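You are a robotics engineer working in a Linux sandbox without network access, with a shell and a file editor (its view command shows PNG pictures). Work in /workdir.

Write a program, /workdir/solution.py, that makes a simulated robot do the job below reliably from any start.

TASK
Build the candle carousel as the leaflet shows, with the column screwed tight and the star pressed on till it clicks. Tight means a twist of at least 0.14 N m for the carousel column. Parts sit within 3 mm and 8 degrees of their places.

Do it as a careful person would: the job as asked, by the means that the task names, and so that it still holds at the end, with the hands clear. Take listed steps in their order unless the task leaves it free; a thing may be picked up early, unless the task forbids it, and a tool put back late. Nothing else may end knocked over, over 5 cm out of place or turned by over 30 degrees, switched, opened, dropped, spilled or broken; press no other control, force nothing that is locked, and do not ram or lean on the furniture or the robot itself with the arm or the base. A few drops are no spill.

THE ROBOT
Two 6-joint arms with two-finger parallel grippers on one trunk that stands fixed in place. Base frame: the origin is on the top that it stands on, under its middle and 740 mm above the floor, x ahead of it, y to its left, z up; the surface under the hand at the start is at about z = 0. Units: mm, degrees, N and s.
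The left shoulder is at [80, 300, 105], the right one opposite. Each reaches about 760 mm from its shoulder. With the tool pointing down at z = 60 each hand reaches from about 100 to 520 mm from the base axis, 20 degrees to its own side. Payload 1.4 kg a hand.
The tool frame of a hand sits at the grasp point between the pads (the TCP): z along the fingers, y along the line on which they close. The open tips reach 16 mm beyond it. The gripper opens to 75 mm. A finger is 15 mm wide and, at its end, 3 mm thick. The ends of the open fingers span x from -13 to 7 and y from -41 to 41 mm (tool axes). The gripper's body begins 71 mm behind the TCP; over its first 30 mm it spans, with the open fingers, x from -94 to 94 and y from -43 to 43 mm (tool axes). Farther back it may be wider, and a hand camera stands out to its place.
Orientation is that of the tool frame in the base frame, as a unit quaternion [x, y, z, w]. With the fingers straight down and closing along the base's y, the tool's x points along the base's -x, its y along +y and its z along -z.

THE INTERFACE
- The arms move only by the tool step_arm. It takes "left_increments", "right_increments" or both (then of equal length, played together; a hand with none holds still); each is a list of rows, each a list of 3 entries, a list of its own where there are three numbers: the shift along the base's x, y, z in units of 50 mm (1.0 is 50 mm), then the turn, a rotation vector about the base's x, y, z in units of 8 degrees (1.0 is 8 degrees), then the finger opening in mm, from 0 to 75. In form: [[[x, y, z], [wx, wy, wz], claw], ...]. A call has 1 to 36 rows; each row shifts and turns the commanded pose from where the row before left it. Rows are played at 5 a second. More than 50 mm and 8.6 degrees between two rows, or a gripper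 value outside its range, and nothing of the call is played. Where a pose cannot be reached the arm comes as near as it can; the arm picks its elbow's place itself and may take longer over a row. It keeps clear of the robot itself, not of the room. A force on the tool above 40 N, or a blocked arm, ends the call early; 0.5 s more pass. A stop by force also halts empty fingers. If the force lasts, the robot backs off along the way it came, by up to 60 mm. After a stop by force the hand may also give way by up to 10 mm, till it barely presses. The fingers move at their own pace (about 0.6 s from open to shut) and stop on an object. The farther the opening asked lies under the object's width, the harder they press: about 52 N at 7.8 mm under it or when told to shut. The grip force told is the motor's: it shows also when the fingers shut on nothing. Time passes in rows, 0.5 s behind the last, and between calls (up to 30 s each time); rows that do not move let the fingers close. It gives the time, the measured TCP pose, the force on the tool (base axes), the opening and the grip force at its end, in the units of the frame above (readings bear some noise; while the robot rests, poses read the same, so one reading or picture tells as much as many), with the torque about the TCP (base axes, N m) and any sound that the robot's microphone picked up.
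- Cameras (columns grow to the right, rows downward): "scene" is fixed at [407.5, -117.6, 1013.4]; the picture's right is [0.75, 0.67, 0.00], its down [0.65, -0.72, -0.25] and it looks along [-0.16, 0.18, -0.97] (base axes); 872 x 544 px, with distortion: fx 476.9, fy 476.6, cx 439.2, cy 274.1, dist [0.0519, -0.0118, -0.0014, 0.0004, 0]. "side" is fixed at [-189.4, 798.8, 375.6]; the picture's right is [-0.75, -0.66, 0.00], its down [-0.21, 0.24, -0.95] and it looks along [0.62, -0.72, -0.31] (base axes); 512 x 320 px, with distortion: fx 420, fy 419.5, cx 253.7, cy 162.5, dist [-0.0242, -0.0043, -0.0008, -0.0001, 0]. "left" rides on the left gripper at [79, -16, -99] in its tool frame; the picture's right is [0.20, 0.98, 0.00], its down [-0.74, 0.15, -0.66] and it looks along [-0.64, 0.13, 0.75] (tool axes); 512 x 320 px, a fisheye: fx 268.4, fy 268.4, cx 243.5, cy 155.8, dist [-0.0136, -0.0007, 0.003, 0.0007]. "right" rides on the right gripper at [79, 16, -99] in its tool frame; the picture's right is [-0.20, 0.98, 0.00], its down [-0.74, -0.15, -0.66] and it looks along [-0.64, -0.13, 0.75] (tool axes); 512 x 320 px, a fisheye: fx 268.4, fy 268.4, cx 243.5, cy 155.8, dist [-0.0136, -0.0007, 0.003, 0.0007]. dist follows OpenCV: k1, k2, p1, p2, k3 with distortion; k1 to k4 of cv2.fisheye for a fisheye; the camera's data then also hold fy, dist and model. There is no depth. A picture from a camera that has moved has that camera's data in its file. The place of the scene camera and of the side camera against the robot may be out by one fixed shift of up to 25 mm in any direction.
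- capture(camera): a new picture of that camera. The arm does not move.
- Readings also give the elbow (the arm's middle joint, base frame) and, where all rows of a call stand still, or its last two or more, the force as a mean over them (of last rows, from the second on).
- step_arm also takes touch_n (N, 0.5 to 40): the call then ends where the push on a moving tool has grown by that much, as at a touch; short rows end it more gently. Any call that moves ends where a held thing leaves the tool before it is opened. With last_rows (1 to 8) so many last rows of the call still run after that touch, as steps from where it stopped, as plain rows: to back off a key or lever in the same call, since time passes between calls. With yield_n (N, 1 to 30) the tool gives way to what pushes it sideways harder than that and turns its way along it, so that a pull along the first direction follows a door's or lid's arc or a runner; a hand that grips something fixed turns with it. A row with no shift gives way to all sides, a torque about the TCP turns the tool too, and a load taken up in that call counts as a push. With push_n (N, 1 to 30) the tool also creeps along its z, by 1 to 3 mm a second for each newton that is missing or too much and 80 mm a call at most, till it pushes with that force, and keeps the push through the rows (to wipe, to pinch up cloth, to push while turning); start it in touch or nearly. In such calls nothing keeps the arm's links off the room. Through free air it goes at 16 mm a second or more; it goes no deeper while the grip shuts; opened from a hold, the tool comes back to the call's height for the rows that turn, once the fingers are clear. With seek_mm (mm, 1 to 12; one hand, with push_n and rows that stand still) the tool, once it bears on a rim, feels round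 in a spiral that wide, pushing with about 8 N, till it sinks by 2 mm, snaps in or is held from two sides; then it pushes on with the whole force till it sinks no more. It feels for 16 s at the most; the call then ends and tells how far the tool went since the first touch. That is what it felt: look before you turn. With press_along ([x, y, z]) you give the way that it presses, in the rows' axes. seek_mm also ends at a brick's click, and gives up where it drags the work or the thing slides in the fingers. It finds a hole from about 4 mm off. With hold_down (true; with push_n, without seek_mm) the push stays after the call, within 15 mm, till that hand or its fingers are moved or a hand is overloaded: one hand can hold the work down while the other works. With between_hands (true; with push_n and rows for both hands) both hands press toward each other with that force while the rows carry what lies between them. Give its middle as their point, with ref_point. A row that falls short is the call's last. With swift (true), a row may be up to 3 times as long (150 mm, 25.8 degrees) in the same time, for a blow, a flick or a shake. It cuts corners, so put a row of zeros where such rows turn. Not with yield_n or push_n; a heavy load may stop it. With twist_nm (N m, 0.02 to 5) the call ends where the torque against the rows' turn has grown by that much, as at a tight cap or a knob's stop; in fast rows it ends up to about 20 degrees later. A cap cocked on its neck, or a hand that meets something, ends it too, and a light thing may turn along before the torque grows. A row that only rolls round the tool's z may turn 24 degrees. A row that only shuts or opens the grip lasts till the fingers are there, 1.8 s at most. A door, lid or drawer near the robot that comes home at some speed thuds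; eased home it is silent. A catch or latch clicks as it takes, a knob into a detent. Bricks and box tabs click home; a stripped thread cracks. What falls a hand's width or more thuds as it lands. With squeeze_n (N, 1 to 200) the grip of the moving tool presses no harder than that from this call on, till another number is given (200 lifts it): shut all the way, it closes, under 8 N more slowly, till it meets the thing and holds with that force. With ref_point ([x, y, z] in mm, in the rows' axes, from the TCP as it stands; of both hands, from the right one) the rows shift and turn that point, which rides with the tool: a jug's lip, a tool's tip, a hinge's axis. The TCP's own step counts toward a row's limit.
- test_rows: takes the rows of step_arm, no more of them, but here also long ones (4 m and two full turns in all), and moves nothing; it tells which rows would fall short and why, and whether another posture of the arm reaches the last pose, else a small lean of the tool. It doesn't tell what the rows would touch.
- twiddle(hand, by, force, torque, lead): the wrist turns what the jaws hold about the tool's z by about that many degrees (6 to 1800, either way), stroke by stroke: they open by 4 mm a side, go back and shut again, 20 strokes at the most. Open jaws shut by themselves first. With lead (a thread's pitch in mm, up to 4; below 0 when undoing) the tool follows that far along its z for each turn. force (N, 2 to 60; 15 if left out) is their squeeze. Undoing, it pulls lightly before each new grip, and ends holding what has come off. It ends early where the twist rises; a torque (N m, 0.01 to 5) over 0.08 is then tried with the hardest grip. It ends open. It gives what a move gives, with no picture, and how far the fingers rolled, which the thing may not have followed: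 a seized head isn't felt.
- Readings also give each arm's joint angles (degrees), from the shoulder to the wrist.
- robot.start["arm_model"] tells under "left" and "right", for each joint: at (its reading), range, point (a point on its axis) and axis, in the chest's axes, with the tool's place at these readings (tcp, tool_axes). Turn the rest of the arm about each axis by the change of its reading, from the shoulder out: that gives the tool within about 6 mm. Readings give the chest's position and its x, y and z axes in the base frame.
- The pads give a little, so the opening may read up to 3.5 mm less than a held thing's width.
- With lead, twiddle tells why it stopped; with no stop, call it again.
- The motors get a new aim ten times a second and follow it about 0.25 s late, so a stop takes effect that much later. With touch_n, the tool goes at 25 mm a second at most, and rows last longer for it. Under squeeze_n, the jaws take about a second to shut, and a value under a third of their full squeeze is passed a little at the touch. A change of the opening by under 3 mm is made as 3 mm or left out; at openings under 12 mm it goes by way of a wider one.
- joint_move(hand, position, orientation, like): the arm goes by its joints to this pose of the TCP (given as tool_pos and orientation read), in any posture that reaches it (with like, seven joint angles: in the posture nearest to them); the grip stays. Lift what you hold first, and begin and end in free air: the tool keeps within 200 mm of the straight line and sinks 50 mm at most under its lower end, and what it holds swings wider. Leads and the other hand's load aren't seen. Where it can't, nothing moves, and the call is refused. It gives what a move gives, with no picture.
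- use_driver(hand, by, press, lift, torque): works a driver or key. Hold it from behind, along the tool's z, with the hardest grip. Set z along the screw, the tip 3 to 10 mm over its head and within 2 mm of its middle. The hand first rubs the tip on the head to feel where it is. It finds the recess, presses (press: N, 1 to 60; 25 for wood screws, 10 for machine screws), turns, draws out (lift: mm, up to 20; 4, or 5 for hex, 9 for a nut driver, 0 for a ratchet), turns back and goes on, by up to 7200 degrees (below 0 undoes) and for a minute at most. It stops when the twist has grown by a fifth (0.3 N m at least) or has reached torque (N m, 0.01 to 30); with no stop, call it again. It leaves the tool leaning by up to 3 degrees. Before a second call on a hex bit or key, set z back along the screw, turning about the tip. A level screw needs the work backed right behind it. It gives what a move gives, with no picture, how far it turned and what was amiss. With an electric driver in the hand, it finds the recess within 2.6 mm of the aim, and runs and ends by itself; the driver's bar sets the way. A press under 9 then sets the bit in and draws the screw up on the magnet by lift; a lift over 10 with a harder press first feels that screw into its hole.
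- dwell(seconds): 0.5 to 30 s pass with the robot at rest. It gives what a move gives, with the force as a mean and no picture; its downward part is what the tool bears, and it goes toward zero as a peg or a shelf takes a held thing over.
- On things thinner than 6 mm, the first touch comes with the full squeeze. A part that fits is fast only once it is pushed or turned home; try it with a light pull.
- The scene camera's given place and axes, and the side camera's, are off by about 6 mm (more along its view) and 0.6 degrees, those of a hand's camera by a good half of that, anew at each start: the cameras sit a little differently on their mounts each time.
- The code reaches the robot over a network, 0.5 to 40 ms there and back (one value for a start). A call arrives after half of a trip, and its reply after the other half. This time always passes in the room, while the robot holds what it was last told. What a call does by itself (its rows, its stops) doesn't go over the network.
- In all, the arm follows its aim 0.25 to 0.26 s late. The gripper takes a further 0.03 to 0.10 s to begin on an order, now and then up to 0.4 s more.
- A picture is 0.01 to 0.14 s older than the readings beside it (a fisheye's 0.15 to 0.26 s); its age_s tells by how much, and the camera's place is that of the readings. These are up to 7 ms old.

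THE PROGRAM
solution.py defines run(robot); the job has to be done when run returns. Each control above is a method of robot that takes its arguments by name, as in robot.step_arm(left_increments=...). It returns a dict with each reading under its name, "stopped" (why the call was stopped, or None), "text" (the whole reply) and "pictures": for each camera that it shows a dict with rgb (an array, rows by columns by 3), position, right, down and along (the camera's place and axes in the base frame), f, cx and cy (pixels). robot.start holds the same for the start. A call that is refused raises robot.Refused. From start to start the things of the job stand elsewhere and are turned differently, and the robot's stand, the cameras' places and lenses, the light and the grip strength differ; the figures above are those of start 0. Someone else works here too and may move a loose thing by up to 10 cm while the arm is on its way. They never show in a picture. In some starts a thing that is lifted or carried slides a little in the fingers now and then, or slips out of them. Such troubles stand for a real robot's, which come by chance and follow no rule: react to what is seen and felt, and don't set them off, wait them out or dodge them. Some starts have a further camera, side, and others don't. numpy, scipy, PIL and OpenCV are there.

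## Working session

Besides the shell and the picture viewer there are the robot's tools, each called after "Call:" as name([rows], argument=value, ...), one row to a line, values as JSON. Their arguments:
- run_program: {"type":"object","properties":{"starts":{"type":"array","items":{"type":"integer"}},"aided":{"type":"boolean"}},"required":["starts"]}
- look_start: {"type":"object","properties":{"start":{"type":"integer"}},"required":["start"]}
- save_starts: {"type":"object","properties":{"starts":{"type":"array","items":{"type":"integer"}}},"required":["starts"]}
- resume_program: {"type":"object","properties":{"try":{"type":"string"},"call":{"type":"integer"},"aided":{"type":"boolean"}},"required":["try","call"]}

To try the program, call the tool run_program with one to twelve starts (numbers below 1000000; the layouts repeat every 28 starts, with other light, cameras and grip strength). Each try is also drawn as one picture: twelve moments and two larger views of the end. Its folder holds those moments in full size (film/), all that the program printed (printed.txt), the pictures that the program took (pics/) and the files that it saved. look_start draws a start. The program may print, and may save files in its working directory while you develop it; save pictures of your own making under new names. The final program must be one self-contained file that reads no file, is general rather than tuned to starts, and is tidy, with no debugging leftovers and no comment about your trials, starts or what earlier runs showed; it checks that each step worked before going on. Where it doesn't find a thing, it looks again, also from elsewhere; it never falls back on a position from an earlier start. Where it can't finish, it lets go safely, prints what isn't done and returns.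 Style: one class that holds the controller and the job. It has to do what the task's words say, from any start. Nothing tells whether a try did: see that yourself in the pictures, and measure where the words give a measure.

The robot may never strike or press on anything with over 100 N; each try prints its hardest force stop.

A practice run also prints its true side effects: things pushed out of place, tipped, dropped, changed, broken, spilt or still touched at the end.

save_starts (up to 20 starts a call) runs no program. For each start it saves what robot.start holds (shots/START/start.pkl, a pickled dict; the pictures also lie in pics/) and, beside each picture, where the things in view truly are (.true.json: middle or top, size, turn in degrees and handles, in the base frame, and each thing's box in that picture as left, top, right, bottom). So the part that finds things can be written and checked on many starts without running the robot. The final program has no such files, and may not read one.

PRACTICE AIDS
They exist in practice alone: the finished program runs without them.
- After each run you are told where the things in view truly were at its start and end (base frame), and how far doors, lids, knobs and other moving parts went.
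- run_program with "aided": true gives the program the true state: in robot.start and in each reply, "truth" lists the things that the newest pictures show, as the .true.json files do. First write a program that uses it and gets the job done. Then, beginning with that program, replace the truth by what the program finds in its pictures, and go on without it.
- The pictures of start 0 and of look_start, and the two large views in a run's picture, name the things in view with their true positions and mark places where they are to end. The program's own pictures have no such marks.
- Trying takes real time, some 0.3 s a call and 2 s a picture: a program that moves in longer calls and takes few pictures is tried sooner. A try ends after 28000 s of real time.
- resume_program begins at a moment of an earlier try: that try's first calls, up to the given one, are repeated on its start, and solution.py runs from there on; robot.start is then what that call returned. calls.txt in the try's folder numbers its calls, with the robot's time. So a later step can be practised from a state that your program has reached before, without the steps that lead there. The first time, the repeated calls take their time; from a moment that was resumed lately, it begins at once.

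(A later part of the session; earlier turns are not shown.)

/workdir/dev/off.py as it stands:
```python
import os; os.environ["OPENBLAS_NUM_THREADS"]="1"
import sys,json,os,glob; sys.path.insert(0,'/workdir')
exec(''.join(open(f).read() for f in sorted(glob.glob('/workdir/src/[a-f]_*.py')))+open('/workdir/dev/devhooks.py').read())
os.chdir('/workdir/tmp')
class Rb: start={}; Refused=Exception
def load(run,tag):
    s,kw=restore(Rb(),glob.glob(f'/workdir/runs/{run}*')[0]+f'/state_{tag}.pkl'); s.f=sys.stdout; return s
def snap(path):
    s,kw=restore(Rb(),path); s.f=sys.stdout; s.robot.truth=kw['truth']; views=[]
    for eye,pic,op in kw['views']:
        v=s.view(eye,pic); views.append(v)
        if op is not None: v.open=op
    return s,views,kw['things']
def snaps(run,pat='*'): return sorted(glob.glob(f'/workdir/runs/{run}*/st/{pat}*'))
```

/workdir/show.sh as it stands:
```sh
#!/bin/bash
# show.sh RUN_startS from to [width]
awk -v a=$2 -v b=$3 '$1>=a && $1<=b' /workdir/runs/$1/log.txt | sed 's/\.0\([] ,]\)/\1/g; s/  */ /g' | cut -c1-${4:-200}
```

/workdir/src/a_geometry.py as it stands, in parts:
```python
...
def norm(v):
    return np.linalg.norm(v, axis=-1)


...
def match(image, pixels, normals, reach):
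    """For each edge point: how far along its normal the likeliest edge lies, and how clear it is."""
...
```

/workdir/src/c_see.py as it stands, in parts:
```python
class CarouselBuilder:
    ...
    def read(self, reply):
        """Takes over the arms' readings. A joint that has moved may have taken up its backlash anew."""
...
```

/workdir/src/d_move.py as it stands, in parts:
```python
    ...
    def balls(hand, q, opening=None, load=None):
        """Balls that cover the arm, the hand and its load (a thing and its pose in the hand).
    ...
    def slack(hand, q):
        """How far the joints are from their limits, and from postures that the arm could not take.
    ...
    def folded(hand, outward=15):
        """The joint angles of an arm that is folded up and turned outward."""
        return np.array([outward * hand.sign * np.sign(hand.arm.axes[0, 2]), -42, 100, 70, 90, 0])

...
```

```bash
cd /workdir && ./show.sh 038_start115 520 584 330; tail -22 runs/038_start115/moves.txt | cut -c1-260
```

```text
 521 134 > enter left hand
 523 135 recover candle 4 True [0.65 0.66 0.65 0.64] 132 moved [0.2 0.8 1.2] [-1.1 -0.1 0.1]
 523 136 look dish:0.65/1297 candle 4:0.64/131 yoke:0.31/151 sur 3
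 523 136 offset [ 2.4 -0.7 34.2] rot [-1.3 -0.6 -0. ] F [-0.1 -1.3 0. ] 
 525 136 trim [-0.9 -3.6 -3.8 0.2 0.1 -0. ] -> [-0.2 -0.7 -0.9 -0.1 -0.7 -0.2] 2
 527 137 look dish:0.64/1323 candle 4:0.65/130 yoke:0.24/152 sur 3
 527 137 offset [ 0.6 -1.8 27. ] rot [-0.9 0.5 0. ] F [-1.9 1.6 0.3] 
 529 137 trim [-0.1 0.1 -1. 0.1 -0.7 -0. ] -> [-0. 0.3 0.2 -0.2 -0.9 -0. ] 2
 531 138 look dish:0.64/1363 candle 4:0.65/131 yoke:0.25/152 sur 3
 531 138 offset [ 0.4 -1.2 23.6] rot [-0.3 0.7 0. ] F [-0.5 -1.1 -0.8] 
 531 138 trim [-0.1 0.1 0.3 -0.3 -0.9 -0. ] -> 0
 534 139 look dish:0.61/1397 candle 4:0.62/102 yoke:0.24/156 sur 2
 534 139 offset [ 0.3 -0.8 11.3] rot [ 0.6 1.1 -0. ] F [-0.8 1. 0.8] 
 534 139 > lower left hand
 537 140 look dish:0.61/1372 candle 4:0.58/81 yoke:0.24/159 sur 2
 537 140 offset [-0.3 -1. 1.2] rot [-0.8 0.1 0. ] F [0. 1.2 1.4] 
 537 140 > release left hand dish
 541 141 look dish:0.61/1308 candle 4:0.67/140 yoke:0.25/147 sur 4
 541 141 offset [-0.2 -0.8 0.1] rot [-0.8 -0.1 -0. ] F 
 541 141 CHECKPOINT yoke_0 call 541
 541 141 > mount yoke
 541 141 > find yoke
 547 141 look mat:0.73/270 sur 3
 547 144 hunt yoke right False [0.44 0.44 0.43 0.4 0.2 ] [ 135. -242. 12.] yaw 93 tilt 7 TRUE ([128, -243, 18], 94, 29)
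 553 145 look mat:0.86/331 yoke:0.21/260 sur 1
 553 150 hunt yoke left True [0.64 0.59 0.44 0.32 0.41] [ 128. -247. 16.] yaw 95 tilt 27 TRUE ([128, -243, 18], 94, 29)
 553 161 !! RuntimeError('no grip brings the yoke to its place') 
 553 161 > back_off
 553 161 > mount yoke
 553 161 > find yoke
 558 162 look mat:0.71/271 sur 1
 558 165 hunt yoke right False [0.45 0.38 0.44 0.42 0.21] [ 128. -247. 16.] yaw 95 tilt 27 TRUE ([128, -243, 18], 94, 29)
 564 166 look mat:0.90/304 sur 1
 564 171 hunt yoke left True [0.46 0.53 0.6 0.51 0.29] [ 128. -248. 15.] yaw 95 tilt 26 TRUE ([128, -243, 18], 94, 29)
 564 182 plan yoke left tilt 66 stop None
 564 182 > pick left hand yoke
 569 183 recover yoke True [0.76 0.75 0.77 0.29] 380 moved [ 3.2 -0.2 4.1] [-1.3 -1.4 -1.8]
 569 183 look yoke:0.77/379 sur 3
 571 183 look yoke:0.61/460 sur 2
 580 183 reply ["left hand out of reach, approached as far as the arm can: row 3 (row 3: the arm would meet the robot's body; short by 4 mm and 2 degrees)"]
 580 183 !! RuntimeError('the left hand was held up: out of reach') 
 580 183 > back_off
 580 183 > mount yoke
 580 183 > find yoke
 581 184 reply ["left hand out of reach, approached as far as the arm can: row 1 (row 1: the arm would meet the robot's body; short by 11 mm and 3 degrees)"]
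 581 184 !! RuntimeError('the left hand was held up: out of reach') 
 581 184 > back_off
 581 184 > mount yoke
 581 184 > find yoke
 582 184 reply ["left hand out of reach, approached as far as the arm can: row 1 (row 1: the arm would meet the robot's body; short by 10 mm and 3 degrees)"]
 582 184 !! RuntimeError('the left hand was held up: out of reach') 
 582 184 > back_off
 582 184 > mount yoke
 582 184 > find yoke
 583 185 reply ["left hand out of reach, approached as far as the arm can: row 1 (row 1: the arm would meet the robot's body; short by 11 mm and 3 degrees)"]
 583 185 !! RuntimeError('the left hand was held up: out of reach') 
 583 185 > back_off
 583 185 > mount yoke
 583 185 > find yoke
 584 185 reply ["left hand out of reach, approached as far as the arm can: row 1 (row 1: the arm would meet the robot's body; short by 10 mm and 3 degrees)"]
 584 185 !! RuntimeError('the left hand was held up: out of reach') 
 584 185 > back_off
 584 185 > mount yoke
 584 185 > find yoke
560 r 10 want [-52.89 -17.77   0.01 -16.12   0.71   0.4 ] miss [ 1.42 -0.55 -0.09 -0.03  1.68  0.92] b [ 0.83  0.29 -0.12 -0.05  0.21  0.27] f [0.84 0.65 0.55 0.86 0.44 0.34] ex 0.0
563 l 29 want [ 88.51  78.03 -36.85  -9.24 -21.39 -40.96] miss [-0.91  0.12 -1.56  0.77 -1.03 -0.85] b [ 1.21  0.7  -0.85  0.43  0.91  1.02] f [0.9  0.53 0.57 0.69 0.42 0.44] ex 0.0
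565 r 2 want [-1.45  0.55  0.01  0.05 -1.66 -0.9 ] miss [0.18 0.39 0.01 0.11 0.72 0.29] b [ 1.72 -0.07 -0.16 -0.07  1.09  0.95] f [0.99 0.59 0.55 0.85 0.3  0.23] ex 0.0
568 l 10 want [ -1.49   0.97  17.51 -28.18 -19.53 -26.83] miss [-0.74 -0.56  0.39 -0.15  0.03  0.02] b [ 0.53  0.8  -1.58  0.97  0.15  0.38] f [1.   0.52 0.47 0.76 0.31 0.35] ex 0.0
570 l 4 want [ 2.55  2.96 -4.7   3.91  1.87 -0.48] miss [ 0.55 -0.38  0.45 -0.17 -0.27 -0.01] b [-0.02  0.42 -1.35  0.86  0.17  0.4 ] f [0.91 0.54 0.43 0.76 0.32 0.35] ex 0.0
572 l 5 want [-0.02  2.06 -1.13 -1.26  0.56  0.89] miss [-0.01  0.09 -0.35  0.43  0.02 -0.28] b [ 0.25  0.27 -1.17  0.79  0.04  0.39] f [0.79 0.54 0.49 0.79 0.38 0.35] ex 0.0
573 l 2 want [ 0.    0.53  0.   -0.53 -0.64  0.32] miss [-0.03  0.   -0.22 -0.01 -0.13 -0.23] b [ 0.24  0.3  -1.26  0.92  0.04  0.27] f [0.79 0.54 0.46 0.84 0.38 0.43] ex 0.0
574 l 2 want [0.32 0.   0.   0.   0.97 1.11] miss [-0.45 -0.01 -0.02  0.06 -1.   -1.31] b [ 0.23  0.3  -1.35  0.92  0.    0.2 ] f [0.79 0.54 0.46 0.84 0.36 0.46] ex 0.12
575 l 2 want [0.38 0.   0.   0.32 0.89 0.36] miss [-0.41 -0.02 -0.08  0.12 -0.74 -0.85] b [ 0.05  0.3  -1.36  0.94 -0.27 -0.11] f [0.84 0.54 0.46 0.84 0.47 0.58] ex 0.24
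576 l 2 want [0.48 0.   0.   0.   0.99 0.7 ] miss [-0.7   0.12 -0.19  0.11 -1.21 -1.22] b [-0.12  0.29 -1.39  0.98 -0.49 -0.38] f [0.87 0.54 0.46 0.82 0.53 0.65] ex 0.36
577 l 2 want [0.66 0.   0.   0.   1.08 1.36] miss [-0.72 -0.02 -0.17  0.13 -1.49 -1.55] b [-0.39  0.34 -1.47  1.02 -0.78 -0.68] f [0.92 0.54 0.46 0.82 0.6  0.71] ex 0.48
578 l 2 want [0.89 0.   0.   0.   2.07 1.97] miss [-1.3   0.23 -0.53  0.35 -2.84 -2.97] b [-0.7   0.33 -1.54  1.08 -1.08 -0.98] f [0.95 0.54 0.46 0.82 0.64 0.75] ex 0.6
579 l 2 want [1.27 0.   0.   0.53 2.7  1.92] miss [-1.48  0.13 -0.1  -0.02 -3.42 -3.73] b [-1.04  0.42 -1.75  1.21 -1.4  -1.3 ] f [0.98 0.54 0.46 0.82 0.68 0.78] ex 0.72
580 l 2 want [1.37 0.   0.   0.   3.03 3.73] miss [-0.64  0.18 -0.39  0.   -3.84 -4.14] b [-1.4   0.48 -1.79  1.21 -1.73 -1.63] f [1.   0.54 0.46 0.82 0.7  0.8 ] ex 0.84
581 l 32 want [-88.81 -84.68  26.69  33.2   42.22  72.12] miss [ 88.81  84.67 -26.69 -33.19 -42.23 -72.2 ] b [-1.4   0.48 -1.79  1.21 -1.73 -1.63] f [1.   0.54 0.46 0.82 0.7  0.8 ] ex 0.0
582 l 32 want [-88.81 -84.67  26.69  33.19  42.23  72.2 ] miss [ 88.82  84.67 -26.69 -33.19 -42.23 -72.19] b [-1.4   0.48 -1.79  1.21 -1.73 -1.63] f [1.   0.54 0.46 0.82 0.7  0.8 ] ex 0.0
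583 l 32 want [-88.82 -84.67  26.69  33.19  42.23  72.19] miss [ 88.84  84.68 -26.69 -33.18 -42.19 -72.19] b [-1.4   0.48 -1.79  1.21 -1.73 -1.63] f [1.   0.54 0.46 0.82 0.7  0.8 ] ex 0.0
584 l 32 want [-88.84 -84.68  26.69  33.18  42.19  72.19] miss [ 88.84  84.68 -26.69 -33.18 -42.19 -72.19] b [-1.4   0.48 -1.79  1.21 -1.73 -1.63] f [1.   0.54 0.46 0.82 0.7  0.8 ] ex 0.0
585 l 32 want [-88.84 -84.68  26.69  33.18  42.19  72.19] miss [ 88.85  84.68 -26.69 -33.18 -42.19 -72.19] b [-1.4   0.48 -1.79  1.21 -1.73 -1.63] f [1.   0.54 0.46 0.82 0.7  0.8 ] ex 0.0
586 l 32 want [-88.85 -84.68  26.69  33.18  42.19  72.19] miss [ 88.86  84.68 -26.69 -33.18 -42.19 -72.19] b [-1.4   0.48 -1.79  1.21 -1.73 -1.63] f [1.   0.54 0.46 0.82 0.7  0.8 ] ex 0.0
587 l 32 want [-88.86 -84.68  26.69  33.18  42.19  72.19] miss [ 88.86  84.69 -26.69 -33.18 -42.19 -72.19] b [-1.4   0.48 -1.79  1.21 -1.73 -1.63] f [1.   0.54 0.46 0.82 0.7  0.8 ] ex 0.0
588 l 32 want [-88.86 -84.69  26.69  33.18  42.19  72.19] miss [ 88.87  84.69 -26.68 -33.18 -42.19 -72.19] b [-1.4   0.48 -1.79  1.21 -1.73 -1.63] f [1.   0.54 0.46 0.82 0.7  0.8 ] ex 0.0
```

```bash
cd /workdir && sed -n 1,155p src/b_parts.py
```

```text
# ---------------------------------------------------------------- the hand

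FINGER_EDGES = (((5.2, 0.42, 16.37), (6.44, 2.53, 14.89), (6.67, 7.37, -12.56), (6.74, 24.85, -54.47),
                 (6.51, 24.97, -61.84), (6.1, 4.5, -61.61)),
                ((4.98, 0.56, 16.05), (6.5, 2.47, 14.92), (6.24, 7.46, -11.51), (6.06, 23.16, -48.85),
                 (4.49, 24.98, -62.42)))
FINGER_BACKS = (((-9.49, 0.07, 13.43), (-53.83, 2.3, -45)), ((-6.83, 0.3, 14.69), (-56.31, 2.09, -45)))
FINGER_BALLS = np.array([(x, y, z, r) for xs, y, z, r in (
    ((3, -4), 1.5, 12.5, 3.8), ((1.5, -10), 2.5, 3, 5.5), ((0, -10, -20), 3.5, -8, 7), ((-2, -16, -31), 6, -22, 9),
    ((-4, -24, -44), 9, -38, 12), ((-7, -30, -52, -72), 12, -60, 15), ((-87,), 12, -65, 13)) for x in xs])
PALM_BALLS = np.array([(x, y, -88, 24) for x in (-74, -44, -14) for y in (-27, 0, 27)]
                      + [(x, y, -74, 12) for x in (-85, -3) for y in (-18, 0, 18)]
                      + [(-44, 0, -125, 35), (-44, 0, -166, 36)])
CAMERA_BALLS = np.array([(82, 16, -102, 14), (58, 14, -106, 8), (38, 12, -108, 8), (18, 10, -110, 8)])
MOUNTS = {"left": frame((79, -16.25, -99.7), rot((-34.33, -27.97, 74.69))),
          "right": frame((78.8, 16.25, -98.8), rot((-29.51, -36.21, 96.8)))}
PAD = np.array([0.0, 0.0, 12.0])
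FRICTION = np.array([0.3, 0.75, 0.65, 0.6, 0.4, 0.4])
STIFFNESS = np.array([1.4, 1.4, 1.4, 0.175, 0.175, 0.175])  # N m a degree
SCATTER = np.array([0.15, 0.22, 0.28, 0.22, 0.16, 0.16])
BACKLASH = np.array([0.17, 0.09, 0.1, 0.12, 0.15, 0.15])


def gripper(side, opening):
    """The fingers and the palm, with the edges that the hand's own camera sees of them."""
    lines, blocks = [], [grid((-94, 8), (-48, 48), (-61, -101)), grid((-76, -12), (-32, 32), (-101, -200))]
    for sign, edge, back in zip((side, -side), FINGER_EDGES, FINGER_BACKS):
        def placed(points):
            return (np.array(points) + (0, opening / 2, 0)) * (1, sign, 1)
        lines += zip(placed(edge), placed(edge[1:]))
        if sign != side or opening > 44:
            lines += zip(placed([edge[0], back[0]]), placed(back))
        waist = grid((7.5, -31), (-0.7, 8.5), (-12,))
        blocks += [placed(np.vstack([waist, grid((7.5, -9.5), (-0.7, 3.5), (17,))])),
                   placed(np.vstack([waist, grid((7.5, -82), (0, 26), (-72,)), grid((7.5, -62), (26,), (-50,))]))]
    return shape(blocks=blocks, lines=lines)


def pointing(azimuth, tilt):
    """The tool pointing down, then tilted forward, then turned to an azimuth."""
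    return turn(azimuth) @ turn(180 - np.asarray(tilt), (0, 1, 0))


# ---------------------------------------------------------------- the things

def polar(radius, bearing):
    return radius * np.cos(bearing * RAD), radius * np.sin(bearing * RAD)


def tube(outer, height):
    """The profile of a sleeve that fits the rod."""
    return 0, 0, [(4.3, 0), (outer, 0), (outer, height), (4.3, height), (4.3, 0)]


def slab(x, y, thick):
    """A flat plate with these half sides."""
    return [(-x, -y, 0), (x, -y, 0), (x, y, 0), (-x, y, 0)], (0, 0, thick)


def vane(bearing):
    """One slanted plate of the wheel."""
    R = rot((0, 0, bearing)) @ rot((25, 0, 0))
    corners = np.array([(9, -3, 0), (56, -13, 0), (62, 0, 0), (56, 13, 0), (9, 3, 0)])
    return corners @ R.T + (0, 0, 6.6), 0.8 * R[:, 2]


def kind(paint, body, period=15, hold=None, width=None, rests=(0,)):
    """A kind of thing.

    period: the turn after which it looks the same (15 for round things); hold: the lowest height that a
    finger may take; width: between the pads; rests: the tilts in which it can lie, the likeliest first.
    """
    return Record(paint=paint, body=body, period=period, hold=hold, width=width, rests=rests)


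def unspun(kind, T, like):
    """The pose T of a thing, turned about its own axis as near to another pose as its symmetry allows."""
    spin = angle(T[:3, 2], T[:3, 0], like[:3, 0])
    return T @ turn(spin if kind.period == 15 else spin - wrap(spin, kind.period))


CUPS = [polar(62, bearing) for bearing in (45, 135, 225, 315)]
STAR_POINTS = [polar(7.6 if k % 2 else 17.3, 36 * k) for k in range(10)]
STAR = shape([(0, 0, [(4, 0), (9, 0), (9, 14), (3.6, 23), (0, 23)])],
             [([(x, -2.2, 30.7 + z) for z, x in STAR_POINTS], (0, 4.4, 0))])
MAT = [(np.sign(x) * 376 + x, np.sign(y) * 126 + y, 0)
       for x, y in (polar(24, corner + part) for corner in (0, 90, 180, 270) for part in (1, 30, 60, 89))]
CLEAR, FAINT = 0.4, 0.3  # shares of a thing's edges that are seen where it is
FAR_RATINGS = {"star": 1.8, "yoke": 1.55}  # what these thin parts must score in the scene picture
DITHER = 1.3 * np.array([(0, 0), (0, 0), (-1, 0), (1, 0), (0, 1), (0, -1),
                         (-2, 0), (2, 0), (-1, 1), (-1, -1), (1, 1), (1, -1)])  # aims beside a seat, miss by miss
HOLES = (-66, -22, 22, 66)
NOWHERE = frame((0, 0, -9000))
KINDS = {
    "mat": kind("blue", shape(plates=[(np.add(MAT, (0, 0, 7.5)), (0, 0, 0.5))]), 180),
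    "dish": kind("brass", shape(
        [(0, 0, [(0, 0), (79.6, 0), (86.1, 13.2), (82.9, 13.2), (79, 8.1), (18, 8.1), (15, 14.1), (3.9, 14.1),
                 (3.9, 25), (2.9, 26), (0, 26)])]
        + [(x, y, [(11.4, 8.2), (11.4, 26.2), (9.6, 26.2), (8, 23.9), (8, 8.1)]) for x, y in CUPS]), 90),
    "leaflet": kind("paper", shape(
        plates=[([(-210, -96, 0), (210, -96, 0), (210, 59, 265), (-210, 59, 265)], (0, -0.5, 0.3))]), 360),
    "rack": kind("brass", shape(
        [(x, 0, [(14, 4.4), (14, 20), (9.8, 20), (9.8, 4.4)]) for x in HOLES], [slab(85, 24, 4.4)]), 180),
    "candle": kind("red", shape(
        [(0, 0, [(0, 0), (7.5, 0), (7.5, 68), (2.5, 76), (0, 76)])]), hold=46, width=15, rests=(0, 90)),
    "wheel": kind("brass", shape([tube(10, 24)], [vane(45 * k) for k in range(8)]), 45, hold=12, width=20),
    "yoke": kind("brass", shape(
        [tube(11, 20)]
        + [(x, 0, [(4.7, 3.1), (4.7, 17.7), (2.1, 17.7), (2.1, 27.7), (0.8, 29), (0, 29)]) for x in (-50, 50)],
        [slab(56, 6, 3.1)]), 180, hold=6.5, width=22, rests=(0, 90)),
    "column": kind("brass", shape(
        [(0, 0, [(0, 0), (14, 0), (14, 14), (7.7, 22.7), (7.7, 49.7), (12.5, 56.3), (12.5, 87.5), (8.7, 95.6),
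                 (8.7, 100), (3.8, 100), (3.8, 176.3), (2.2, 178), (0, 178)])]), hold=72, width=25, rests=(0, 91)),
    "star": kind("brass", STAR, 180, hold=-6, width=18, rests=(100, 0)),
    "star by its faces": kind("brass", STAR, 180, hold=25.5, width=6, rests=(100, 0)),
    "bell": kind("silver", shape(
        [(0, 0, [(0, 0), (19, 0), (15.2, 9.5), (7, 14), (7, 24), (2.5, 24), (2.5, 5)])]),
        hold=15, width=14, rests=(0, 117)),
    "collar": kind("green", shape([tube(9, 22)]), hold=7, width=18, rests=(0, 90)),
}
TILTS = np.array([-114.0, -102, -90, -78, -66, -20, -10, 0, 10, 20, 28, 35, 42, 50, 58, 66, 74, 82, 90, 98, 106, 114])


def grips(kind, askew=0):
    """Tool poses in a part's frame, with the pads on its axis, by tilt and by azimuth.

    Pads that close askew to the axis swing the part into line with them.
    """
    drop = np.maximum(6.5 * np.sin(TILTS * RAD), -7.5 * np.sin(TILTS * RAD)) + 4 * np.cos(TILTS * RAD)
    return (frame(np.outer(kind.hold + drop, UP))[:, None] @ turn(np.arange(0, 360, 15)) @ turn(askew, (1, 0, 0))
            @ pointing(0, TILTS[:, None]) @ frame(-PAD))


def fitting(kind, askew=0):
    """Which grips have room for the hand round the part, and let the fingers shut on its hold alone."""
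    finger = FINGER_BALLS + (0, kind.width / 2 + 9, 0, 0)
    balls = np.vstack([finger, finger * (1, -1, 1, 1), PALM_BALLS])
    room = (cKDTree(kind.body.skin).query(carry(grips(kind, askew), balls[:, :3]))[0] - balls[:, 3]).min(-1)
    x, y, z = np.moveaxis(carry(inv(grips(kind)), kind.body.skin), -1, 0)
    caught = (abs(abs(y) - kind.width / 2 - 5.7) < 5) & (z < 16) & (x < 6.5) & (x > 0.78 * z - 20)
    return (room > 1.5) & ~caught.any(-1)


def seat_on(host, poses, entry, mouth=0.0, tilts=(-20, 25, 90), costs=0.0):
    """Where a part belongs on its host: any of some poses, each at a cost.

    entry: how far it is lowered from the first touch; mouth: how high in the part that touch is;
    tilts: the least, the best and the greatest of the hand.
    """
    poses = np.reshape(poses, (-1, 4, 4))
    tilt_costs = np.where((TILTS >= tilts[0]) & (TILTS <= tilts[2]), ((TILTS - tilts[1]) / 35) ** 2, np.inf)
    return Record(host=host, poses=poses, costs=costs + np.zeros(len(poses)), tilt_costs=tilt_costs,
                  entry=entry, mouth=mouth, above=entry + mouth + 13)
```

```bash
cd /workdir && sed -n 1,75p src/c_see.py; cat dev/plans.py; cat dev/ed.py; ls runs/038_start115/st | sed -n '/05[4-9]/p' | tr '\n' ' '
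```

```text
class CarouselBuilder:
    """The controller and the job."""

    def __init__(self, robot):
        self.robot = robot
        self.covariance = np.zeros((0, 0))
        self.things, self.fastened = [], []
        self.clicks, self.worker, self.troubles, self.dice = 0, None, [], np.random.default_rng(0)
        self.hands = self.left, self.right = self.add_hand("left"), self.add_hand("right")
        self.read(robot.start)
        for hand in self.hands:
            hand.aim = forward(hand.arm, hand.q)[0]
        picture = robot.start["pictures"]["scene"]
        u, _, v = np.linalg.svd(np.transpose([picture["right"], picture["down"], picture["along"]]))
        self.scene = self.add_node("scene", None, frame(picture["position"], u @ v), (15, 15, 15, 0.6, 0.6, 0.6))
        self.mat, self.dish, self.leaflet, self.rack = map(self.add_thing, ("mat", "dish", "leaflet", "rack"))
        self.candles = [self.add_thing("candle", self.rack, frame((x, 0, 4.6))) for x in HOLES]
        self.wheel, self.yoke, self.star, self.collar, *self.bells, self.column = map(
            self.add_thing, ("wheel", "yoke", "star", "collar", "bell", "bell", "column"))

    # ------------------------------------------------------------ what is believed

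    def add_states(self, spreads):
        """Adds uncertain numbers to the filter and returns their slots."""
        count = len(self.covariance)
        self.covariance = np.pad(self.covariance, (0, len(spreads)))
        slots = np.arange(count, len(self.covariance))
        self.covariance[slots, slots] = np.square(spreads)
        return slots

    def add_node(self, name, parent, local, spreads, kind=None):
        """A frame that hangs on a parent frame, with an uncertain pose."""
        return Record(name=name, parent=parent, local=local, slots=self.add_states(spreads), kind=kind, arm=None)

    def add_hand(self, name):
        """An arm: its base and tool frames, and its joints' offsets, sag and backlash are uncertain."""
        start = self.robot.start
        arm = arm_from(start["arm_model"][name], np.array(start["chest position"]))
        base = self.add_node(name + " base", None, np.eye(4), np.ones(6))
        self.loosen(base, (3, 3, 3, 0.4, 0.4, 0.4), arm.points[0], afresh=True)
        hand = self.add_node(name + " hand", base, np.eye(4), (1, 1, 1, 1, 1, 1))
        hand.arm, hand.side, hand.sign = arm, name, np.sign(arm.points[0, 1])
        hand.errors = np.zeros((3, 6))
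        hand.error_slots = self.add_states(np.r_[np.repeat((1.4, 2.8), 3), np.full(6, 0.25), BACKLASH])
        hand.eye = self.add_node(name, hand, MOUNTS[name], (4, 4, 4, 0.35, 0.35, 0.35))
        hand.lag = np.c_[np.zeros((6, 2)), FRICTION]
        hand.lag_doubt = np.tile(np.diag(np.square((0.5, 0.15, 0.15))), (6, 1, 1))
        hand.q, hand.held, hand.opening, hand.refused = None, None, 75.0, []
        return hand

    def add_thing(self, kind, parent=None, local=NOWHERE):
        """A thing in the room. It is lost while its place is not known; its seat is where it is to be mounted."""
        number = sum(thing.kind is KINDS[kind] for thing in self.things)
        name = f"{kind} {number + 1}" if number else kind
        thing = self.add_node(name, parent, local, (1, 1, 0.3, 1, 1, 1), KINDS[kind])
        thing.lost, thing.seat, thing.attempts, thing.misses = parent is None, None, 0, 0
        self.things.append(thing)
        return thing

    def loosen(self, node, spreads, pivot=None, afresh=False):
        """Adds to the uncertainty of a node's pose, turning about a pivot in its parent's frame."""
        lever = np.eye(6)
        if pivot is not None:
            lever[:3, 3:] = skew(pivot - node.local[:3, 3]) * RAD
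        if afresh:
            self.covariance[node.slots] = self.covariance[:, node.slots] = 0
        self.covariance[np.ix_(node.slots, node.slots)] += lever * np.square(spreads) @ lever.T

    def locate(self, node, change):
        """A node's pose after a change of the state, and the twist that each state gives it."""
        if node is None:
            return np.eye(4), np.zeros((6, len(change)))
        T, twists = self.locate(node.parent, change)
        if node.arm:
exec(open('/workdir/dev/bench.py').read().split("def scene_case")[0])
def one(st):
    start=pickle.load(open(f'/workdir/shots/{st}/start.pkl','rb')); start['truth']=truth_of(st)
    s=Dev(Record(start=start,Refused=Exception)); s.f=open('/dev/null','w'); s.seed(); out=[]
    for h in s.hands: h.q=s.folded(h)
    s.candles.sort(key=lambda c:s.pose(c)[1,3])
    for p in [s.column,*s.candles,s.yoke,*s.bells,s.collar,s.wheel,s.star,s.star]:
        if p is s.star and p.parent: p.kind=KINDS['star by its faces']
        seat=p.seat=s.seat_of(p); t=p.name[:3]+':'
        try:
            s.troubles=[]
            for _ in range(4):
                try: h,g,stop=s.plan(p,seat)
                except RuntimeError: s.troubles=[None]; t+='!'; h,g,stop=s.plan(p,seat)
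                t+=f"{h.side[0]}{round(np.degrees(np.arccos(-g[2,2]))*np.sign(-g[2,0]))}"+(f"~{np.degrees(np.arcsin(g[2,1])):.0f}" if abs(g[2,1])>.01 else '')+('>' if stop is not None else '')
                if stop is None: break
                s.attach(p,None,stop)
            if s.cost>7: t+=f'({s.cost:.0f})'
        except RuntimeError as e: t+='FAIL'
        s.attach(p,seat.host,s.pose(seat.host)@seat.poses[int(os.environ.get('BAR',0))*(p is s.yoke)])
        if p is s.column: p.local=frame(14.3*UP)
        out.append(t)
    import resource
    return f'{st} '+' '.join(out)+f' mem {resource.getrusage(0).ru_maxrss//1000} t {time.process_time():.0f}'
import inspect
src=open('/workdir/src/f_job.py').read(); i=src.index('    def plan('); j=src.index('    def stops(')
exec('class X:\n'+src[i:j].replace('        if np.isinf(costs.min()):','        self.cost=costs.min()\n        if np.isinf(costs.min()):')); CarouselBuilder.plan=X.plan
if __name__=='__main__':
    from multiprocessing import Pool
    with Pool(2) as p:
        for r in p.imap(one,[int(a) for a in sys.argv[1:]] or range(28)): print(r,flush=True)
def sub(f,a,b,n=1):
    import glob
    f=glob.glob('/workdir/src/'+f+'_*.py')[0] if len(f)==1 else f
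    s=open(f).read(); assert s.count(a)>=1,(f,a); assert n==0 or s.count(a)==1,(f,a,'many'); open(f,'w').write(s.replace(a,b))
0055_0_observe_dish.pkl 0058_0_observe_dish.pkl 0541_0_observe_candle4.pkl 0547_0_hunt_yoke.pkl 0547_0_observe_mat.pkl 0553_0_hunt_yoke.pkl 0553_0_observe_mat.pkl 0558_0_hunt_yoke.pkl 0558_0_observe_mat.pkl 0564_0_hunt_yoke.pkl 0564_0_observe_mat.pkl 0569_0_observe_yoke.pkl 0569_0_recover_yoke.pkl 0571_0_observe_yoke.pkl 
```

```bash
cd /workdir && cat > tmp/u1.py <<'E'
exec(open('/workdir/dev/off.py').read())
s,views,things=snap(snaps('038_start115','0571*observe')[0])
h=s.left; q=h.q+np.array([0,2.6,-1.3,-1.3,0,0.6]); print(q, s.right.q, s.right.arm.points[:3], s.right.arm.limits)
c,r=s.balls(h,q,40)
for o in [(15,-42,100,70),(45,-42,100,70),(75,-42,100,70),(100,-42,100,70),(100,-15,80,70),(120,-10,70,70),(60,-20,80,70)]:
    f=s.folded(s.right,o[0]); f[1:4]=o[1:]
    c2,r2=s.balls(s.right,f)
    d=norm(c[:,None]-c2)-r[:,None]-r2
    i,j=np.unravel_index(d.argmin(),d.shape)
    print(o,d.min().round(1),c[i].round(),r[i],c2[j].round(),j-len(r2),'links',d[:,-13:].min(0)[:5].round(), 'slack',s.slack(s.right,f))
E
python tmp/u1.py
```

```text
[ 74.2   41.99  75.17  35.26  50.8  -67.6 ] [-14.79 -41.61 100.01  70.12  90.69   0.23] [[  59.8  -300.1    64.1 ]
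 [  79.8  -300.05  105.  ]
 [  79.78 -300.11  368.99]] [[-148.  -88.    2.  -88.    2. -118.]
 [ 173.  118.  154.   88.  178.  118.]]
(15, -42, 100, 70) 16.8 [ 130. -250.  124.] 15.0 [  79. -302.  107.] -12 links [ 36.  17.  32.  68. 113.] slack 18.0
(45, -42, 100, 70) 25.2 [ 117. -243.  136.] 13.0 [  49. -286.  146.] -11 links [36. 27. 25. 51. 86.] slack 18.0
(75, -42, 100, 70) 17.5 [ 121. -250.  138.] 13.0 [  56. -282.  146.] -11 links [36. 36. 17. 31. 57.] slack 18.0
(100, -42, 100, 70) 11.6 [ 121. -250.  138.] 13.0 [  62. -282.  146.] -11 links [36. 42. 12. 14. 35.] slack 18.0
(100, -15, 80, 70) 28.7 [ 121. -250.  138.] 13.0 [  58. -303.  158.] -11 links [36. 42. 29. 46. 78.] slack 18.0
(120, -10, 70, 70) 34.2 [ 121. -250.  138.] 13.0 [  54. -306.  159.] -11 links [36. 45. 34. 52. 86.] slack 18.0
(60, -20, 80, 70) 23.7 [ 121. -250.  138.] 13.0 [  61. -299.  157.] -11 links [36. 32. 24. 47. 85.] slack 18.0
```

```bash
cd /workdir && cat runs/03[5-8]_*/moves.txt | grep -o 'ex [0-9.]*$' | sort | uniq -c; grep -l 'ex 0.48' runs/03[5-8]_*/moves.txt; ./show.sh 038_start132 462 492 200; awk '$1>=470 && $1<=481' runs/038_start132/moves.txt | cut -c1-130
```

```text
  12042 ex 0.0
    182 ex 0.12
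     14 ex 0.24
      5 ex 0.36
      3 ex 0.48
      3 ex 0.6
      3 ex 0.72
      2 ex 0.84
      1 ex 0.96
      1 ex 1.08
runs/038_start115/moves.txt
runs/038_start129/moves.txt
runs/038_start132/moves.txt
 462 142 look dish:0.65/1316 candle 4:0.47/141 bell 2:0.22/6 sur 6
 462 142 offset [-2.5 4.1 18.8] rot [ 1.6 1. -0. ] F [ 1.4 -2.2 8.5] 
 462 142 > lower left hand
 465 143 look dish:0.65/1296 candle 4:0.49/139 bell 2:0.32/10 sur 3
 465 143 offset [ 1.1 0.4 30.6] rot [-0.8 -0.3 -0. ] F [ 2.5 -1.5 1.2] 
 465 143 > enter left hand
 467 144 recover candle 4 True [0.48 0.49 0.49 0.49] 140 moved [0.6 0.1 0. ] [ 0. -0.6 -1. ]
 467 145 look dish:0.66/1301 candle 4:0.50/139 bell 2:0.33/10 sur 0
 467 145 offset [ 1.6 0.5 30.6] rot [-0.7 -0.8 -0. ] F [ 2.5 -1.5 1.2] 
 468 145 trim [ 4. -4.9 -2.4 -0.3 -0.3 0. ] -> [-0.8 -0.4 -0.9 -0.1 -0.6 0.1] 1
 470 146 look dish:0.65/1300 candle 4:0.48/139 bell 2:0.22/9 sur 3
 470 146 offset [ 2.7 -3.6 27.1] rot [-1. -0.4 -0. ] F [-0.9 0.2 2.1] 
 480 146 !! RuntimeError('something is in the way of the left hand') 
 480 146 > back_off
 480 146 > mount candle 4
 480 146 > come_over left hand
 483 146 look candle 4:0.77/95 sur 4
 487 148 look dish:0.58/2170 candle 4:0.71/136 sur 2
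 487 148 offset [ 1.1 11.3 89.8] rot [ 1.4 -1.6 0. ] F [-0.9 0.2 -0.1] 
 489 148 > enter left hand
 491 149 recover candle 4 True [0.66 0.66 0.65 0.64] 134 moved [ 0.4 -0.1 0.2] [-0.2 -0.3 -0.2]
 491 149 look dish:0.60/1293 candle 4:0.66/134 sur 2
 491 149 offset [ 1.5 -1.4 30.4] rot [-0.3 -0.2 -0. ] F [-0.5 0.6 -0.7] 
 492 149 trim [ 3.7 -4.2 -2.4 -0.9 -0.8 0. ] -> [ 0.4 -0.7 0.3 -0.3 -0.2 -0.7] 1
471 l 2 want [0.   0.34 0.   0.   0.   0.  ] miss [ 0.02 -0.18 -0.23  0.31 -0.02  0.01] b [-0.08  0.03  0.15 -0.13 -0.18  0.1 ] f 
472 l 2 want [ 0.    0.41  0.    0.    0.   -0.32] miss [ 0.16 -0.4  -0.03  0.05  0.11  0.03] b [-0.08 -0.01  0.06 -0.   -0.19  0.
473 l 2 want [0.   0.42 0.   0.   0.   0.  ] miss [-0.   -0.38 -0.02  0.03 -0.07 -0.03] b [-0.01 -0.09  0.05  0.02 -0.15  0.11] f 
474 l 2 want [ 0.    0.4   0.    0.    0.   -0.34] miss [-0.08 -0.32 -0.12  0.12  0.07  0.07] b [-0.02 -0.19  0.04  0.03 -0.17  0.
475 l 2 want [0.   0.43 0.   0.   0.   0.43] miss [-0.03 -0.36 -0.1   0.12 -0.06 -0.23] b [-0.05 -0.29 -0.01  0.07 -0.14  0.12] f 
476 l 2 want [0.   0.45 0.   0.   0.   0.  ] miss [-0.14 -0.45 -0.   -0.   -0.09  0.01] b [-0.06 -0.43 -0.05  0.12 -0.17  0.05] f 
477 l 2 want [0.   0.46 0.   0.   0.   0.32] miss [ 0.23 -0.38 -0.09  0.2  -0.04 -0.3 ] b [-0.12 -0.61 -0.05  0.12 -0.21  0.05] f 
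478 l 2 want [ 0.   -0.93  1.51 -1.41  0.   -0.6 ] miss [-0.06  0.01 -0.02 -0.88 -0.08 -0.05] b [-0.02 -0.8  -0.08  0.2  -0.22 -0.
479 l 2 want [0.   0.   0.   0.91 0.   0.  ] miss [-0.05 -0.01  0.   -0.9   0.02  0.02] b [-0.05 -0.62 -0.09 -0.16 -0.25 -0.03] f 
480 l 2 want [0.   0.   0.   0.88 0.   0.32] miss [ 0.02 -0.01  0.01 -0.87 -0.01 -0.21] b [-0.07 -0.62 -0.09 -0.49 -0.25 -0.02] f 
```

```bash
cd /workdir && ./show.sh 038_start129 376 396 200;  ./show.sh 038_start129 476 496 200; awk '$1>=484 && $1<=492' runs/038_start129/moves.txt | cut -c1-230
```

```text
 380 111 trim [ 2.9 -1.7 -3.9 0.4 0.7 -0. ] -> [-0.4 0.7 -0.8 -0.3 -0.1 0.2] 10
 382 112 look dish:0.57/1318 candle 4:0.49/130 candle 3:0.38/90 sur 8
 382 112 offset [ 0.4 -1.5 26.5] rot [-0.6 -0.5 -0. ] F [-4.2 3.7 3.2] 
 382 112 trim [ 0.4 0. -0.8 -0.3 -0.1 -0. ] -> 0
 388 112 look dish:0.31/1262 candle 4:0.47/130 candle 2:0.29/91 candle 3:0.30/91 wheel:0.38/191 column:0.27/182 sur 12 AMISS dish
 388 112 offset [ 6. -10.9 27. ] rot [-2.2 -1.1 -0. ] F [-5.8 5.6 10.2] 
 388 114 recover dish False [0.31 0.3 0.31 0.3 ] 1271 moved [0. 0. 0.] [0. 0. 0.]
 388 114 !! RuntimeError('the dish is not where it was') 
 388 114 > back_off
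 388 114 > mount candle 4
 388 114 > find dish
 393 115 look dish:0.61/698 candle:0.00/7 sur 3
 393 115 > come_over left hand
 396 115 look candle 4:0.29/92 candle 3:0.27/78 sur 4 AMISS candle 4
 396 116 recover candle 4 True [0.51 0.52 0.51 0.51] 93 moved [1.3 0.6 0.5] [-0.6 -1.8 -2.3]
 476 136 look column:0.50/309 yoke:0.65/471 collar:0.31/11 sur 2
 476 136 offset [-0.3 0.1 44.8] rot [-0.7 -0.5 0.3] F [-0.2 -0.4 -0.9] [('yoke', [341, -1, 181], -90, 1)]
 479 136 look column:0.52/361 yoke:0.63/465 sur 4
 479 136 offset [ 0.1 -0.4 21.4] rot [0.2 0.6 0.1] F [-1.8 1.5 -3. ] [('yoke', [342, 0, 158], -90, 0)]
 482 137 look column:0.50/312 yoke:0.59/452 sur 3
 482 137 offset [-0.6 -0.2 0.2] rot [-0.9 -0.5 -0.2] F [ 0.7 -1.8 1.6] [('yoke', [342, -2, 137], -91, 1)]
 482 137 > release left hand column
 486 138 recover yoke True [0.59 0.6 0.6 0.39] 513 moved [-1.5 0.9 0. ] [ 0.5 0.7 -0. ]
 486 139 look column:0.50/292 yoke:0.60/513 collar:0.32/12 bell 2:0.39/49 sur 3
 486 139 offset [-0.5 -0.2 -0.1] rot [-0.2 0.3 -0.1] F [('yoke', [342, -1, 137], -91, 0)]
 486 139 CHECKPOINT bell_0 call 486
 486 139 > mount bell
 486 139 > find bell
 488 139 !! RuntimeError('the left hand was held up: None') 
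 488 139 > back_off
 488 139 > mount bell
 488 139 > find bell
 493 139 look mat:0.84/129 sur 0
 493 143 hunt bell right True [0.73 0.45 0.27 0.35 0.46] [ 303. -376. 20.] yaw -0 tilt 0 TRUE ([314, -372, 20], 116, 0)
 493 144 plan bell right tilt 28 stop None
 493 144 > pick right hand bell
484 l 9 want [-1.13 -4.26 -3.23  7.69 -0.6  -0.98] miss [ 0.04 -0.38  0.5  -0.57 -0.07  0.06] b [ 0.42  1.02 -0.92  0.42  0.44  0.54] f [1.25 0.8  0.45 0.7  0.69 0.54] ex 0.0
488 l 16 want [-59.47 -45.25   8.37  19.9    8.18  14.11] miss [ 4.24 -1.12  0.75  0.48  3.77  2.9 ] b [ 0.44  0.6  -0.65  0.19  0.41  0.56] f [1.26 0.78 0.51 0.76 0.68 0.54] ex 0.0
489 l 2 want [-4.24  1.12 -0.75 -0.48 -3.77 -2.9 ] miss [ 2.52 -0.83  0.72 -0.06  2.68  1.81] b [ 0.44  0.6  -0.66  0.19  0.41  0.56] f [1.26 0.78 0.51 0.76 0.68 0.54] ex 0.0
492 r 12 want [-39.83   5.56  10.85  11.24  36.31  40.9 ] miss [ 0.13 -0.24  0.41  0.13 -0.33 -0.06] b [ 0.35  0.26 -0.01 -0.22  0.22  0.33] f [0.28 0.65 0.56 0.69 0.4  0.34] ex 0.0
```

```bash
cd /workdir && grep reply runs/038_start129/log.txt | cut -c1-250; grep reply runs/038_start115/log.txt | head -3 | cut -c1-250;  python - <<'E'
import re,glob
import numpy as np
for r in sorted(glob.glob('/workdir/runs/038_*')):
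    out=[]
    for l in open(r+'/moves.txt'):
        m=re.match(r'(\d+) (\w) (\d+) want \[(.*?)\] miss \[(.*?)\]',l)
        w=np.array(m[4].split(),float); ms=np.array(m[5].split(),float)
        if abs(w).max()>25 and abs(ms).max()>1.3 and abs(ms).max()<20: out.append(f"{m[1]}{m[2]} {ms.round(1).tolist()}")
    print(r[-3:],len(out),out[:14])
E
```

```text
 803   212      reply ['heard: snap']
 580   183      reply ["left hand out of reach, approached as far as the arm can: row 3 (row 3: the arm would meet the robot's body; short by 4.0 mm and 2.0 degrees)"]
 581   184      reply ["left hand out of reach, approached as far as the arm can: row 1 (row 1: the arm would meet the robot's body; short by 11.0 mm and 3.0 degrees)"]
 582   184      reply ["left hand out of reach, approached as far as the arm can: row 1 (row 1: the arm would meet the robot's body; short by 10.0 mm and 3.0 degrees)"]
112 6 ['110r [0.1, -1.0, -0.1, -1.9, 0.0, 0.1]', '320r [-0.1, -0.4, -1.4, 0.8, 0.2, -0.4]', '673r [-1.8, 0.0, -0.4, -0.5, -1.1, -1.6]', '823r [-1.5, 0.3, -0.9, 0.1, -0.9, -0.9]', '850l [-1.4, 0.3, -1.4, 0.6, -1.0, -0.9]', '929l [-2.2, -0.2, -0.7, -0.1, -1.3, -1.6]']
113 1 ['117l [-0.0, -0.6, -0.1, -1.6, -0.0, -0.2]']
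115 9 ['116l [-0.3, -0.4, 0.2, -1.8, -0.5, -0.4]', '344l [1.9, -1.0, 0.0, 0.7, 2.2, 1.5]', '390r [1.2, -0.0, -0.3, 0.1, 1.4, 0.8]', '396l [1.5, -0.6, -0.0, 0.2, 1.5, 0.8]', '493r [1.3, -0.5, 0.1, 0.5, 1.1, 1.0]', '543l [1.4, -0.3, 0.2, 0.0, 1.3, 0.9]', '549r [1.8, -0.6, 0.1, -0.0, 1.7, 1.1]', '560r [1.4, -0.6, -0.1, -0.0, 1.7, 0.9]', '563l [-0.9, 0.1, -1.6, 0.8, -1.0, -0.8]']
121 13 ['145r [-0.0, -1.2, 0.2, -1.9, 0.2, 0.0]', '216r [-0.0, -0.4, 0.4, -1.2, 0.4, -1.5]', '466l [1.8, -0.2, 0.1, -0.1, 1.5, 1.0]', '515l [1.6, -0.0, 0.3, 0.1, 1.3, 1.2]', '520l [-1.4, -0.9, 0.2, -0.1, -1.2, -1.2]', '536l [1.6, -0.0, -1.0, -0.3, 1.0, 1.3]', '543l [-1.4, 0.4, -0.6, 0.2, -1.0, -1.0]', '640l [1.7, -0.0, 0.1, 0.2, 1.5, 0.8]', '797l [-0.0, -0.9, 0.9, -2.2, -0.1, -2.4]', '803l [0.2, 0.8, -1.0, 1.2, 0.4, 2.0]', '807l [1.5, -0.3, -0.1, 0.5, 1.7, 2.1]', '820l [1.7, -0.4, 0.4, -1.3, 1.0, 1.4]', '840l [-1.1, 0.5, 0.0, -0.1, -1.3, -1.0]']
123 2 ['191r [0.1, -0.9, -0.4, -1.8, -0.2, 0.3]', '805r [-0.0, 1.2, -1.3, 0.8, 0.0, 0.1]']
124 7 ['52r [0.0, 1.3, -0.2, -0.4, 0.3, 0.3]', '127r [0.2, -0.3, -0.7, -1.6, -0.0, 0.0]', '169r [0.0, 0.9, -1.3, 0.5, -0.1, 0.1]', '174r [0.2, -0.9, 1.1, -1.9, 0.5, -1.0]', '221r [-1.4, -0.2, -0.6, 0.4, -1.2, -0.8]', '268r [-1.2, 0.2, -0.5, -0.0, -1.3, -1.1]', '413r [-1.3, -0.3, -0.8, 0.5, -0.6, -1.2]']
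126 2 ['116l [0.0, -0.8, 0.4, -2.1, 0.0, -0.2]', '537r [0.9, -0.1, -0.2, -0.1, 1.5, 1.1]']
129 20 ['176l [-0.2, -1.0, 1.0, -1.0, -0.2, 1.4]', '202l [2.2, -1.0, 0.3, 0.3, 2.5, 1.2]', '224l [-1.5, 0.8, -0.6, -0.2, -0.9, -1.4]', '252l [1.8, -0.6, 0.5, 0.5, 1.7, 0.7]', '315l [-0.3, 0.6, -2.0, 1.1, 0.1, -0.6]', '345l [0.8, -0.6, 1.4, -0.7, 0.4, 1.1]', '390l [1.1, 0.7, 1.1, -1.6, 1.5, 1.2]', '422l [1.6, -0.4, 1.0, -0.6, 2.2, 1.0]', '488l [4.2, -1.1, 0.8, 0.5, 3.8, 2.9]', '540l [2.0, -1.2, 0.5, 0.2, 2.3, 1.8]', '563l [-0.6, 1.9, -0.3, -0.7, -0.5, -0.7]', '596l [3.2, -1.1, -0.0, 1.0, 3.0, 2.1]', '603l [-0.4, -0.5, 0.1, -0.4, -1.6, -0.9]', '658l [2.9, -1.1, 0.4, 0.2, 2.8, 1.8]']
130 2 ['38l [-1.3, -0.6, 0.7, 0.2, -0.8, -0.8]', '145l [-0.1, -0.6, -0.3, -1.9, 0.2, -0.0]']
131 5 ['115r [-0.0, -0.8, -0.6, -1.5, 0.2, -0.0]', '157r [0.2, 0.2, -1.3, 0.7, 0.1, 0.1]', '593l [-1.9, 0.7, -0.2, -0.2, -1.4, -1.4]', '652l [-1.3, 0.3, -0.2, 0.1, -1.2, -1.0]', '661l [1.0, -0.0, -0.2, -0.2, 1.4, 1.3]']
132 2 ['20r [-1.0, 0.6, -0.5, 0.2, -1.5, -1.3]', '853r [1.5, -0.4, 0.6, -0.1, 1.6, 0.6]']
136 5 ['639l [1.4, 0.0, -0.2, -0.3, 1.1, 0.8]', '649l [-1.5, 0.1, -0.1, -0.6, -0.8, -0.5]', '860r [1.3, 0.1, 0.4, -0.2, 0.8, 0.5]', '902r [1.4, -0.0, 0.5, -0.4, 1.2, 1.1]', '913r [1.3, 0.3, 0.4, 0.1, 1.3, 1.1]']
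```

```bash
cd /workdir && ls runs/038_start129 | head -40 | tr '\n' ' '; sed -n '1,8p;200,204p' runs/038_start129/calls.txt | cut -c1-300; sed -n 76,135p src/c_see.py
```

```text
calls.txt film film.png log.txt moves.txt ov pics printed.txt solution.py st state_bell2_0.pkl state_bell_0.pkl state_candle2_0.pkl state_candle3_0.pkl state_candle4_0.pkl state_candle_0.pkl state_collar_0.pkl state_column_0.pkl state_star_0.pkl state_wheel_0.pkl state_yoke_0.pkl 1 2.0 s step_arm
2 3.0 s dwell
3 6.1 s step_arm
4 7.2 s dwell
5 8.3 s step_arm
6 8.3 s capture
7 9.3 s step_arm
8 9.3 s capture
200 446.4 s capture
201 450.9 s step_arm
202 451.9 s dwell
203 452.8 s step_arm
204 459.5 s step_arm
            offset, sag, play = node.errors + change[node.error_slots].reshape(3, 6)
            tool, points, axes = forward(node.arm, node.q + offset + sag * node.loads + play)
            axes = axes @ T[:3, :3].T
            joints = np.vstack([np.cross(carry(T, points), axes).T * RAD, axes.T])
            twists[:, node.error_slots] = np.hstack([joints, joints * node.loads, joints])
            T = T @ tool
        R = T[:3, :3]
        T = T @ nudge(node.local, change[node.slots])
        twists[:3, node.slots[:3]] = twists[3:, node.slots[3:]] = R
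        twists[:3, node.slots[3:]] = skew(T[:3, 3]) @ R * RAD
        return T, twists

    def pose(self, node):
        return self.locate(node, np.zeros(len(self.covariance)))[0]

    def middle(self, thing):
        return carry(self.pose(thing), thing.kind.body.middle)

    def attach(self, thing, parent, pose):
        thing.parent, thing.local = parent, inv(self.pose(parent)) @ pose

    def rides_on(self, thing, node):
        return thing is not None and (thing is node or self.rides_on(thing.parent, node))

    def read(self, reply):
        """Takes over the arms' readings. A joint that has moved may have taken up its backlash anew."""
        for hand in self.hands:
            q = np.delete(reply[hand.side + "_joint angles"], 2)
            tool = forward(hand.arm, q)[0]
            R = Rotation.from_quat(reply[hand.side + "_orientation"]).as_matrix()
            miss = np.r_[reply[hand.side + "_tool_pos"] - tool[:3, 3], rotvec(R @ tool[:3, :3].T)]
            J = jacobian(hand.arm, q, tool[:3, 3])
            q = q + np.linalg.solve(J.T @ J + 3 * np.eye(6), J.T @ miss)
            if hand.q is not None:
                kept, slots = np.exp(-abs(q - hand.q) / 1.0), hand.error_slots[12:]
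                hand.errors[2] *= kept
                self.covariance[slots] *= kept[:, None]
                self.covariance[:, slots] *= kept
                self.covariance[slots, slots] += (1 - kept ** 2) * BACKLASH ** 2
            hand.q, hand.loads = q, loads(hand.arm, q)
            hand.gap, hand.force = reply[hand.side + "_opening"], np.array(reply[hand.side + "_contact_force"])
            hand.torque = np.array(reply[hand.side + "_torque"])
        return reply

    # ------------------------------------------------------------ seeing

    def view(self, eye, picture=None):
        """A camera's picture, made ready for finding edges."""
        picture = picture or self.robot.capture(camera=eye.name)["pictures"][eye.name]
        image = cv2.GaussianBlur(255 * (picture["rgb"].astype(np.float32) / 255) ** 0.8, (0, 0), 0.6)
        return Record(eye=eye, picture=picture, image=image, maps=None, open=np.ones(image.shape[:2], bool),
                      grippers={hand.name: gripper(-hand.sign, hand.gap) for hand in self.hands})

    def screens(self, view, change):
        """The bodies that can hide others, each with its node and pose."""
        return [(node, node.kind.body if node.kind else view.grippers[node.name], self.locate(node, change)[0])
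                for node in [*self.hands, *self.things]
                if node is not self.mat and (node.kind or view.eye is not self.scene)]

    @staticmethod
```

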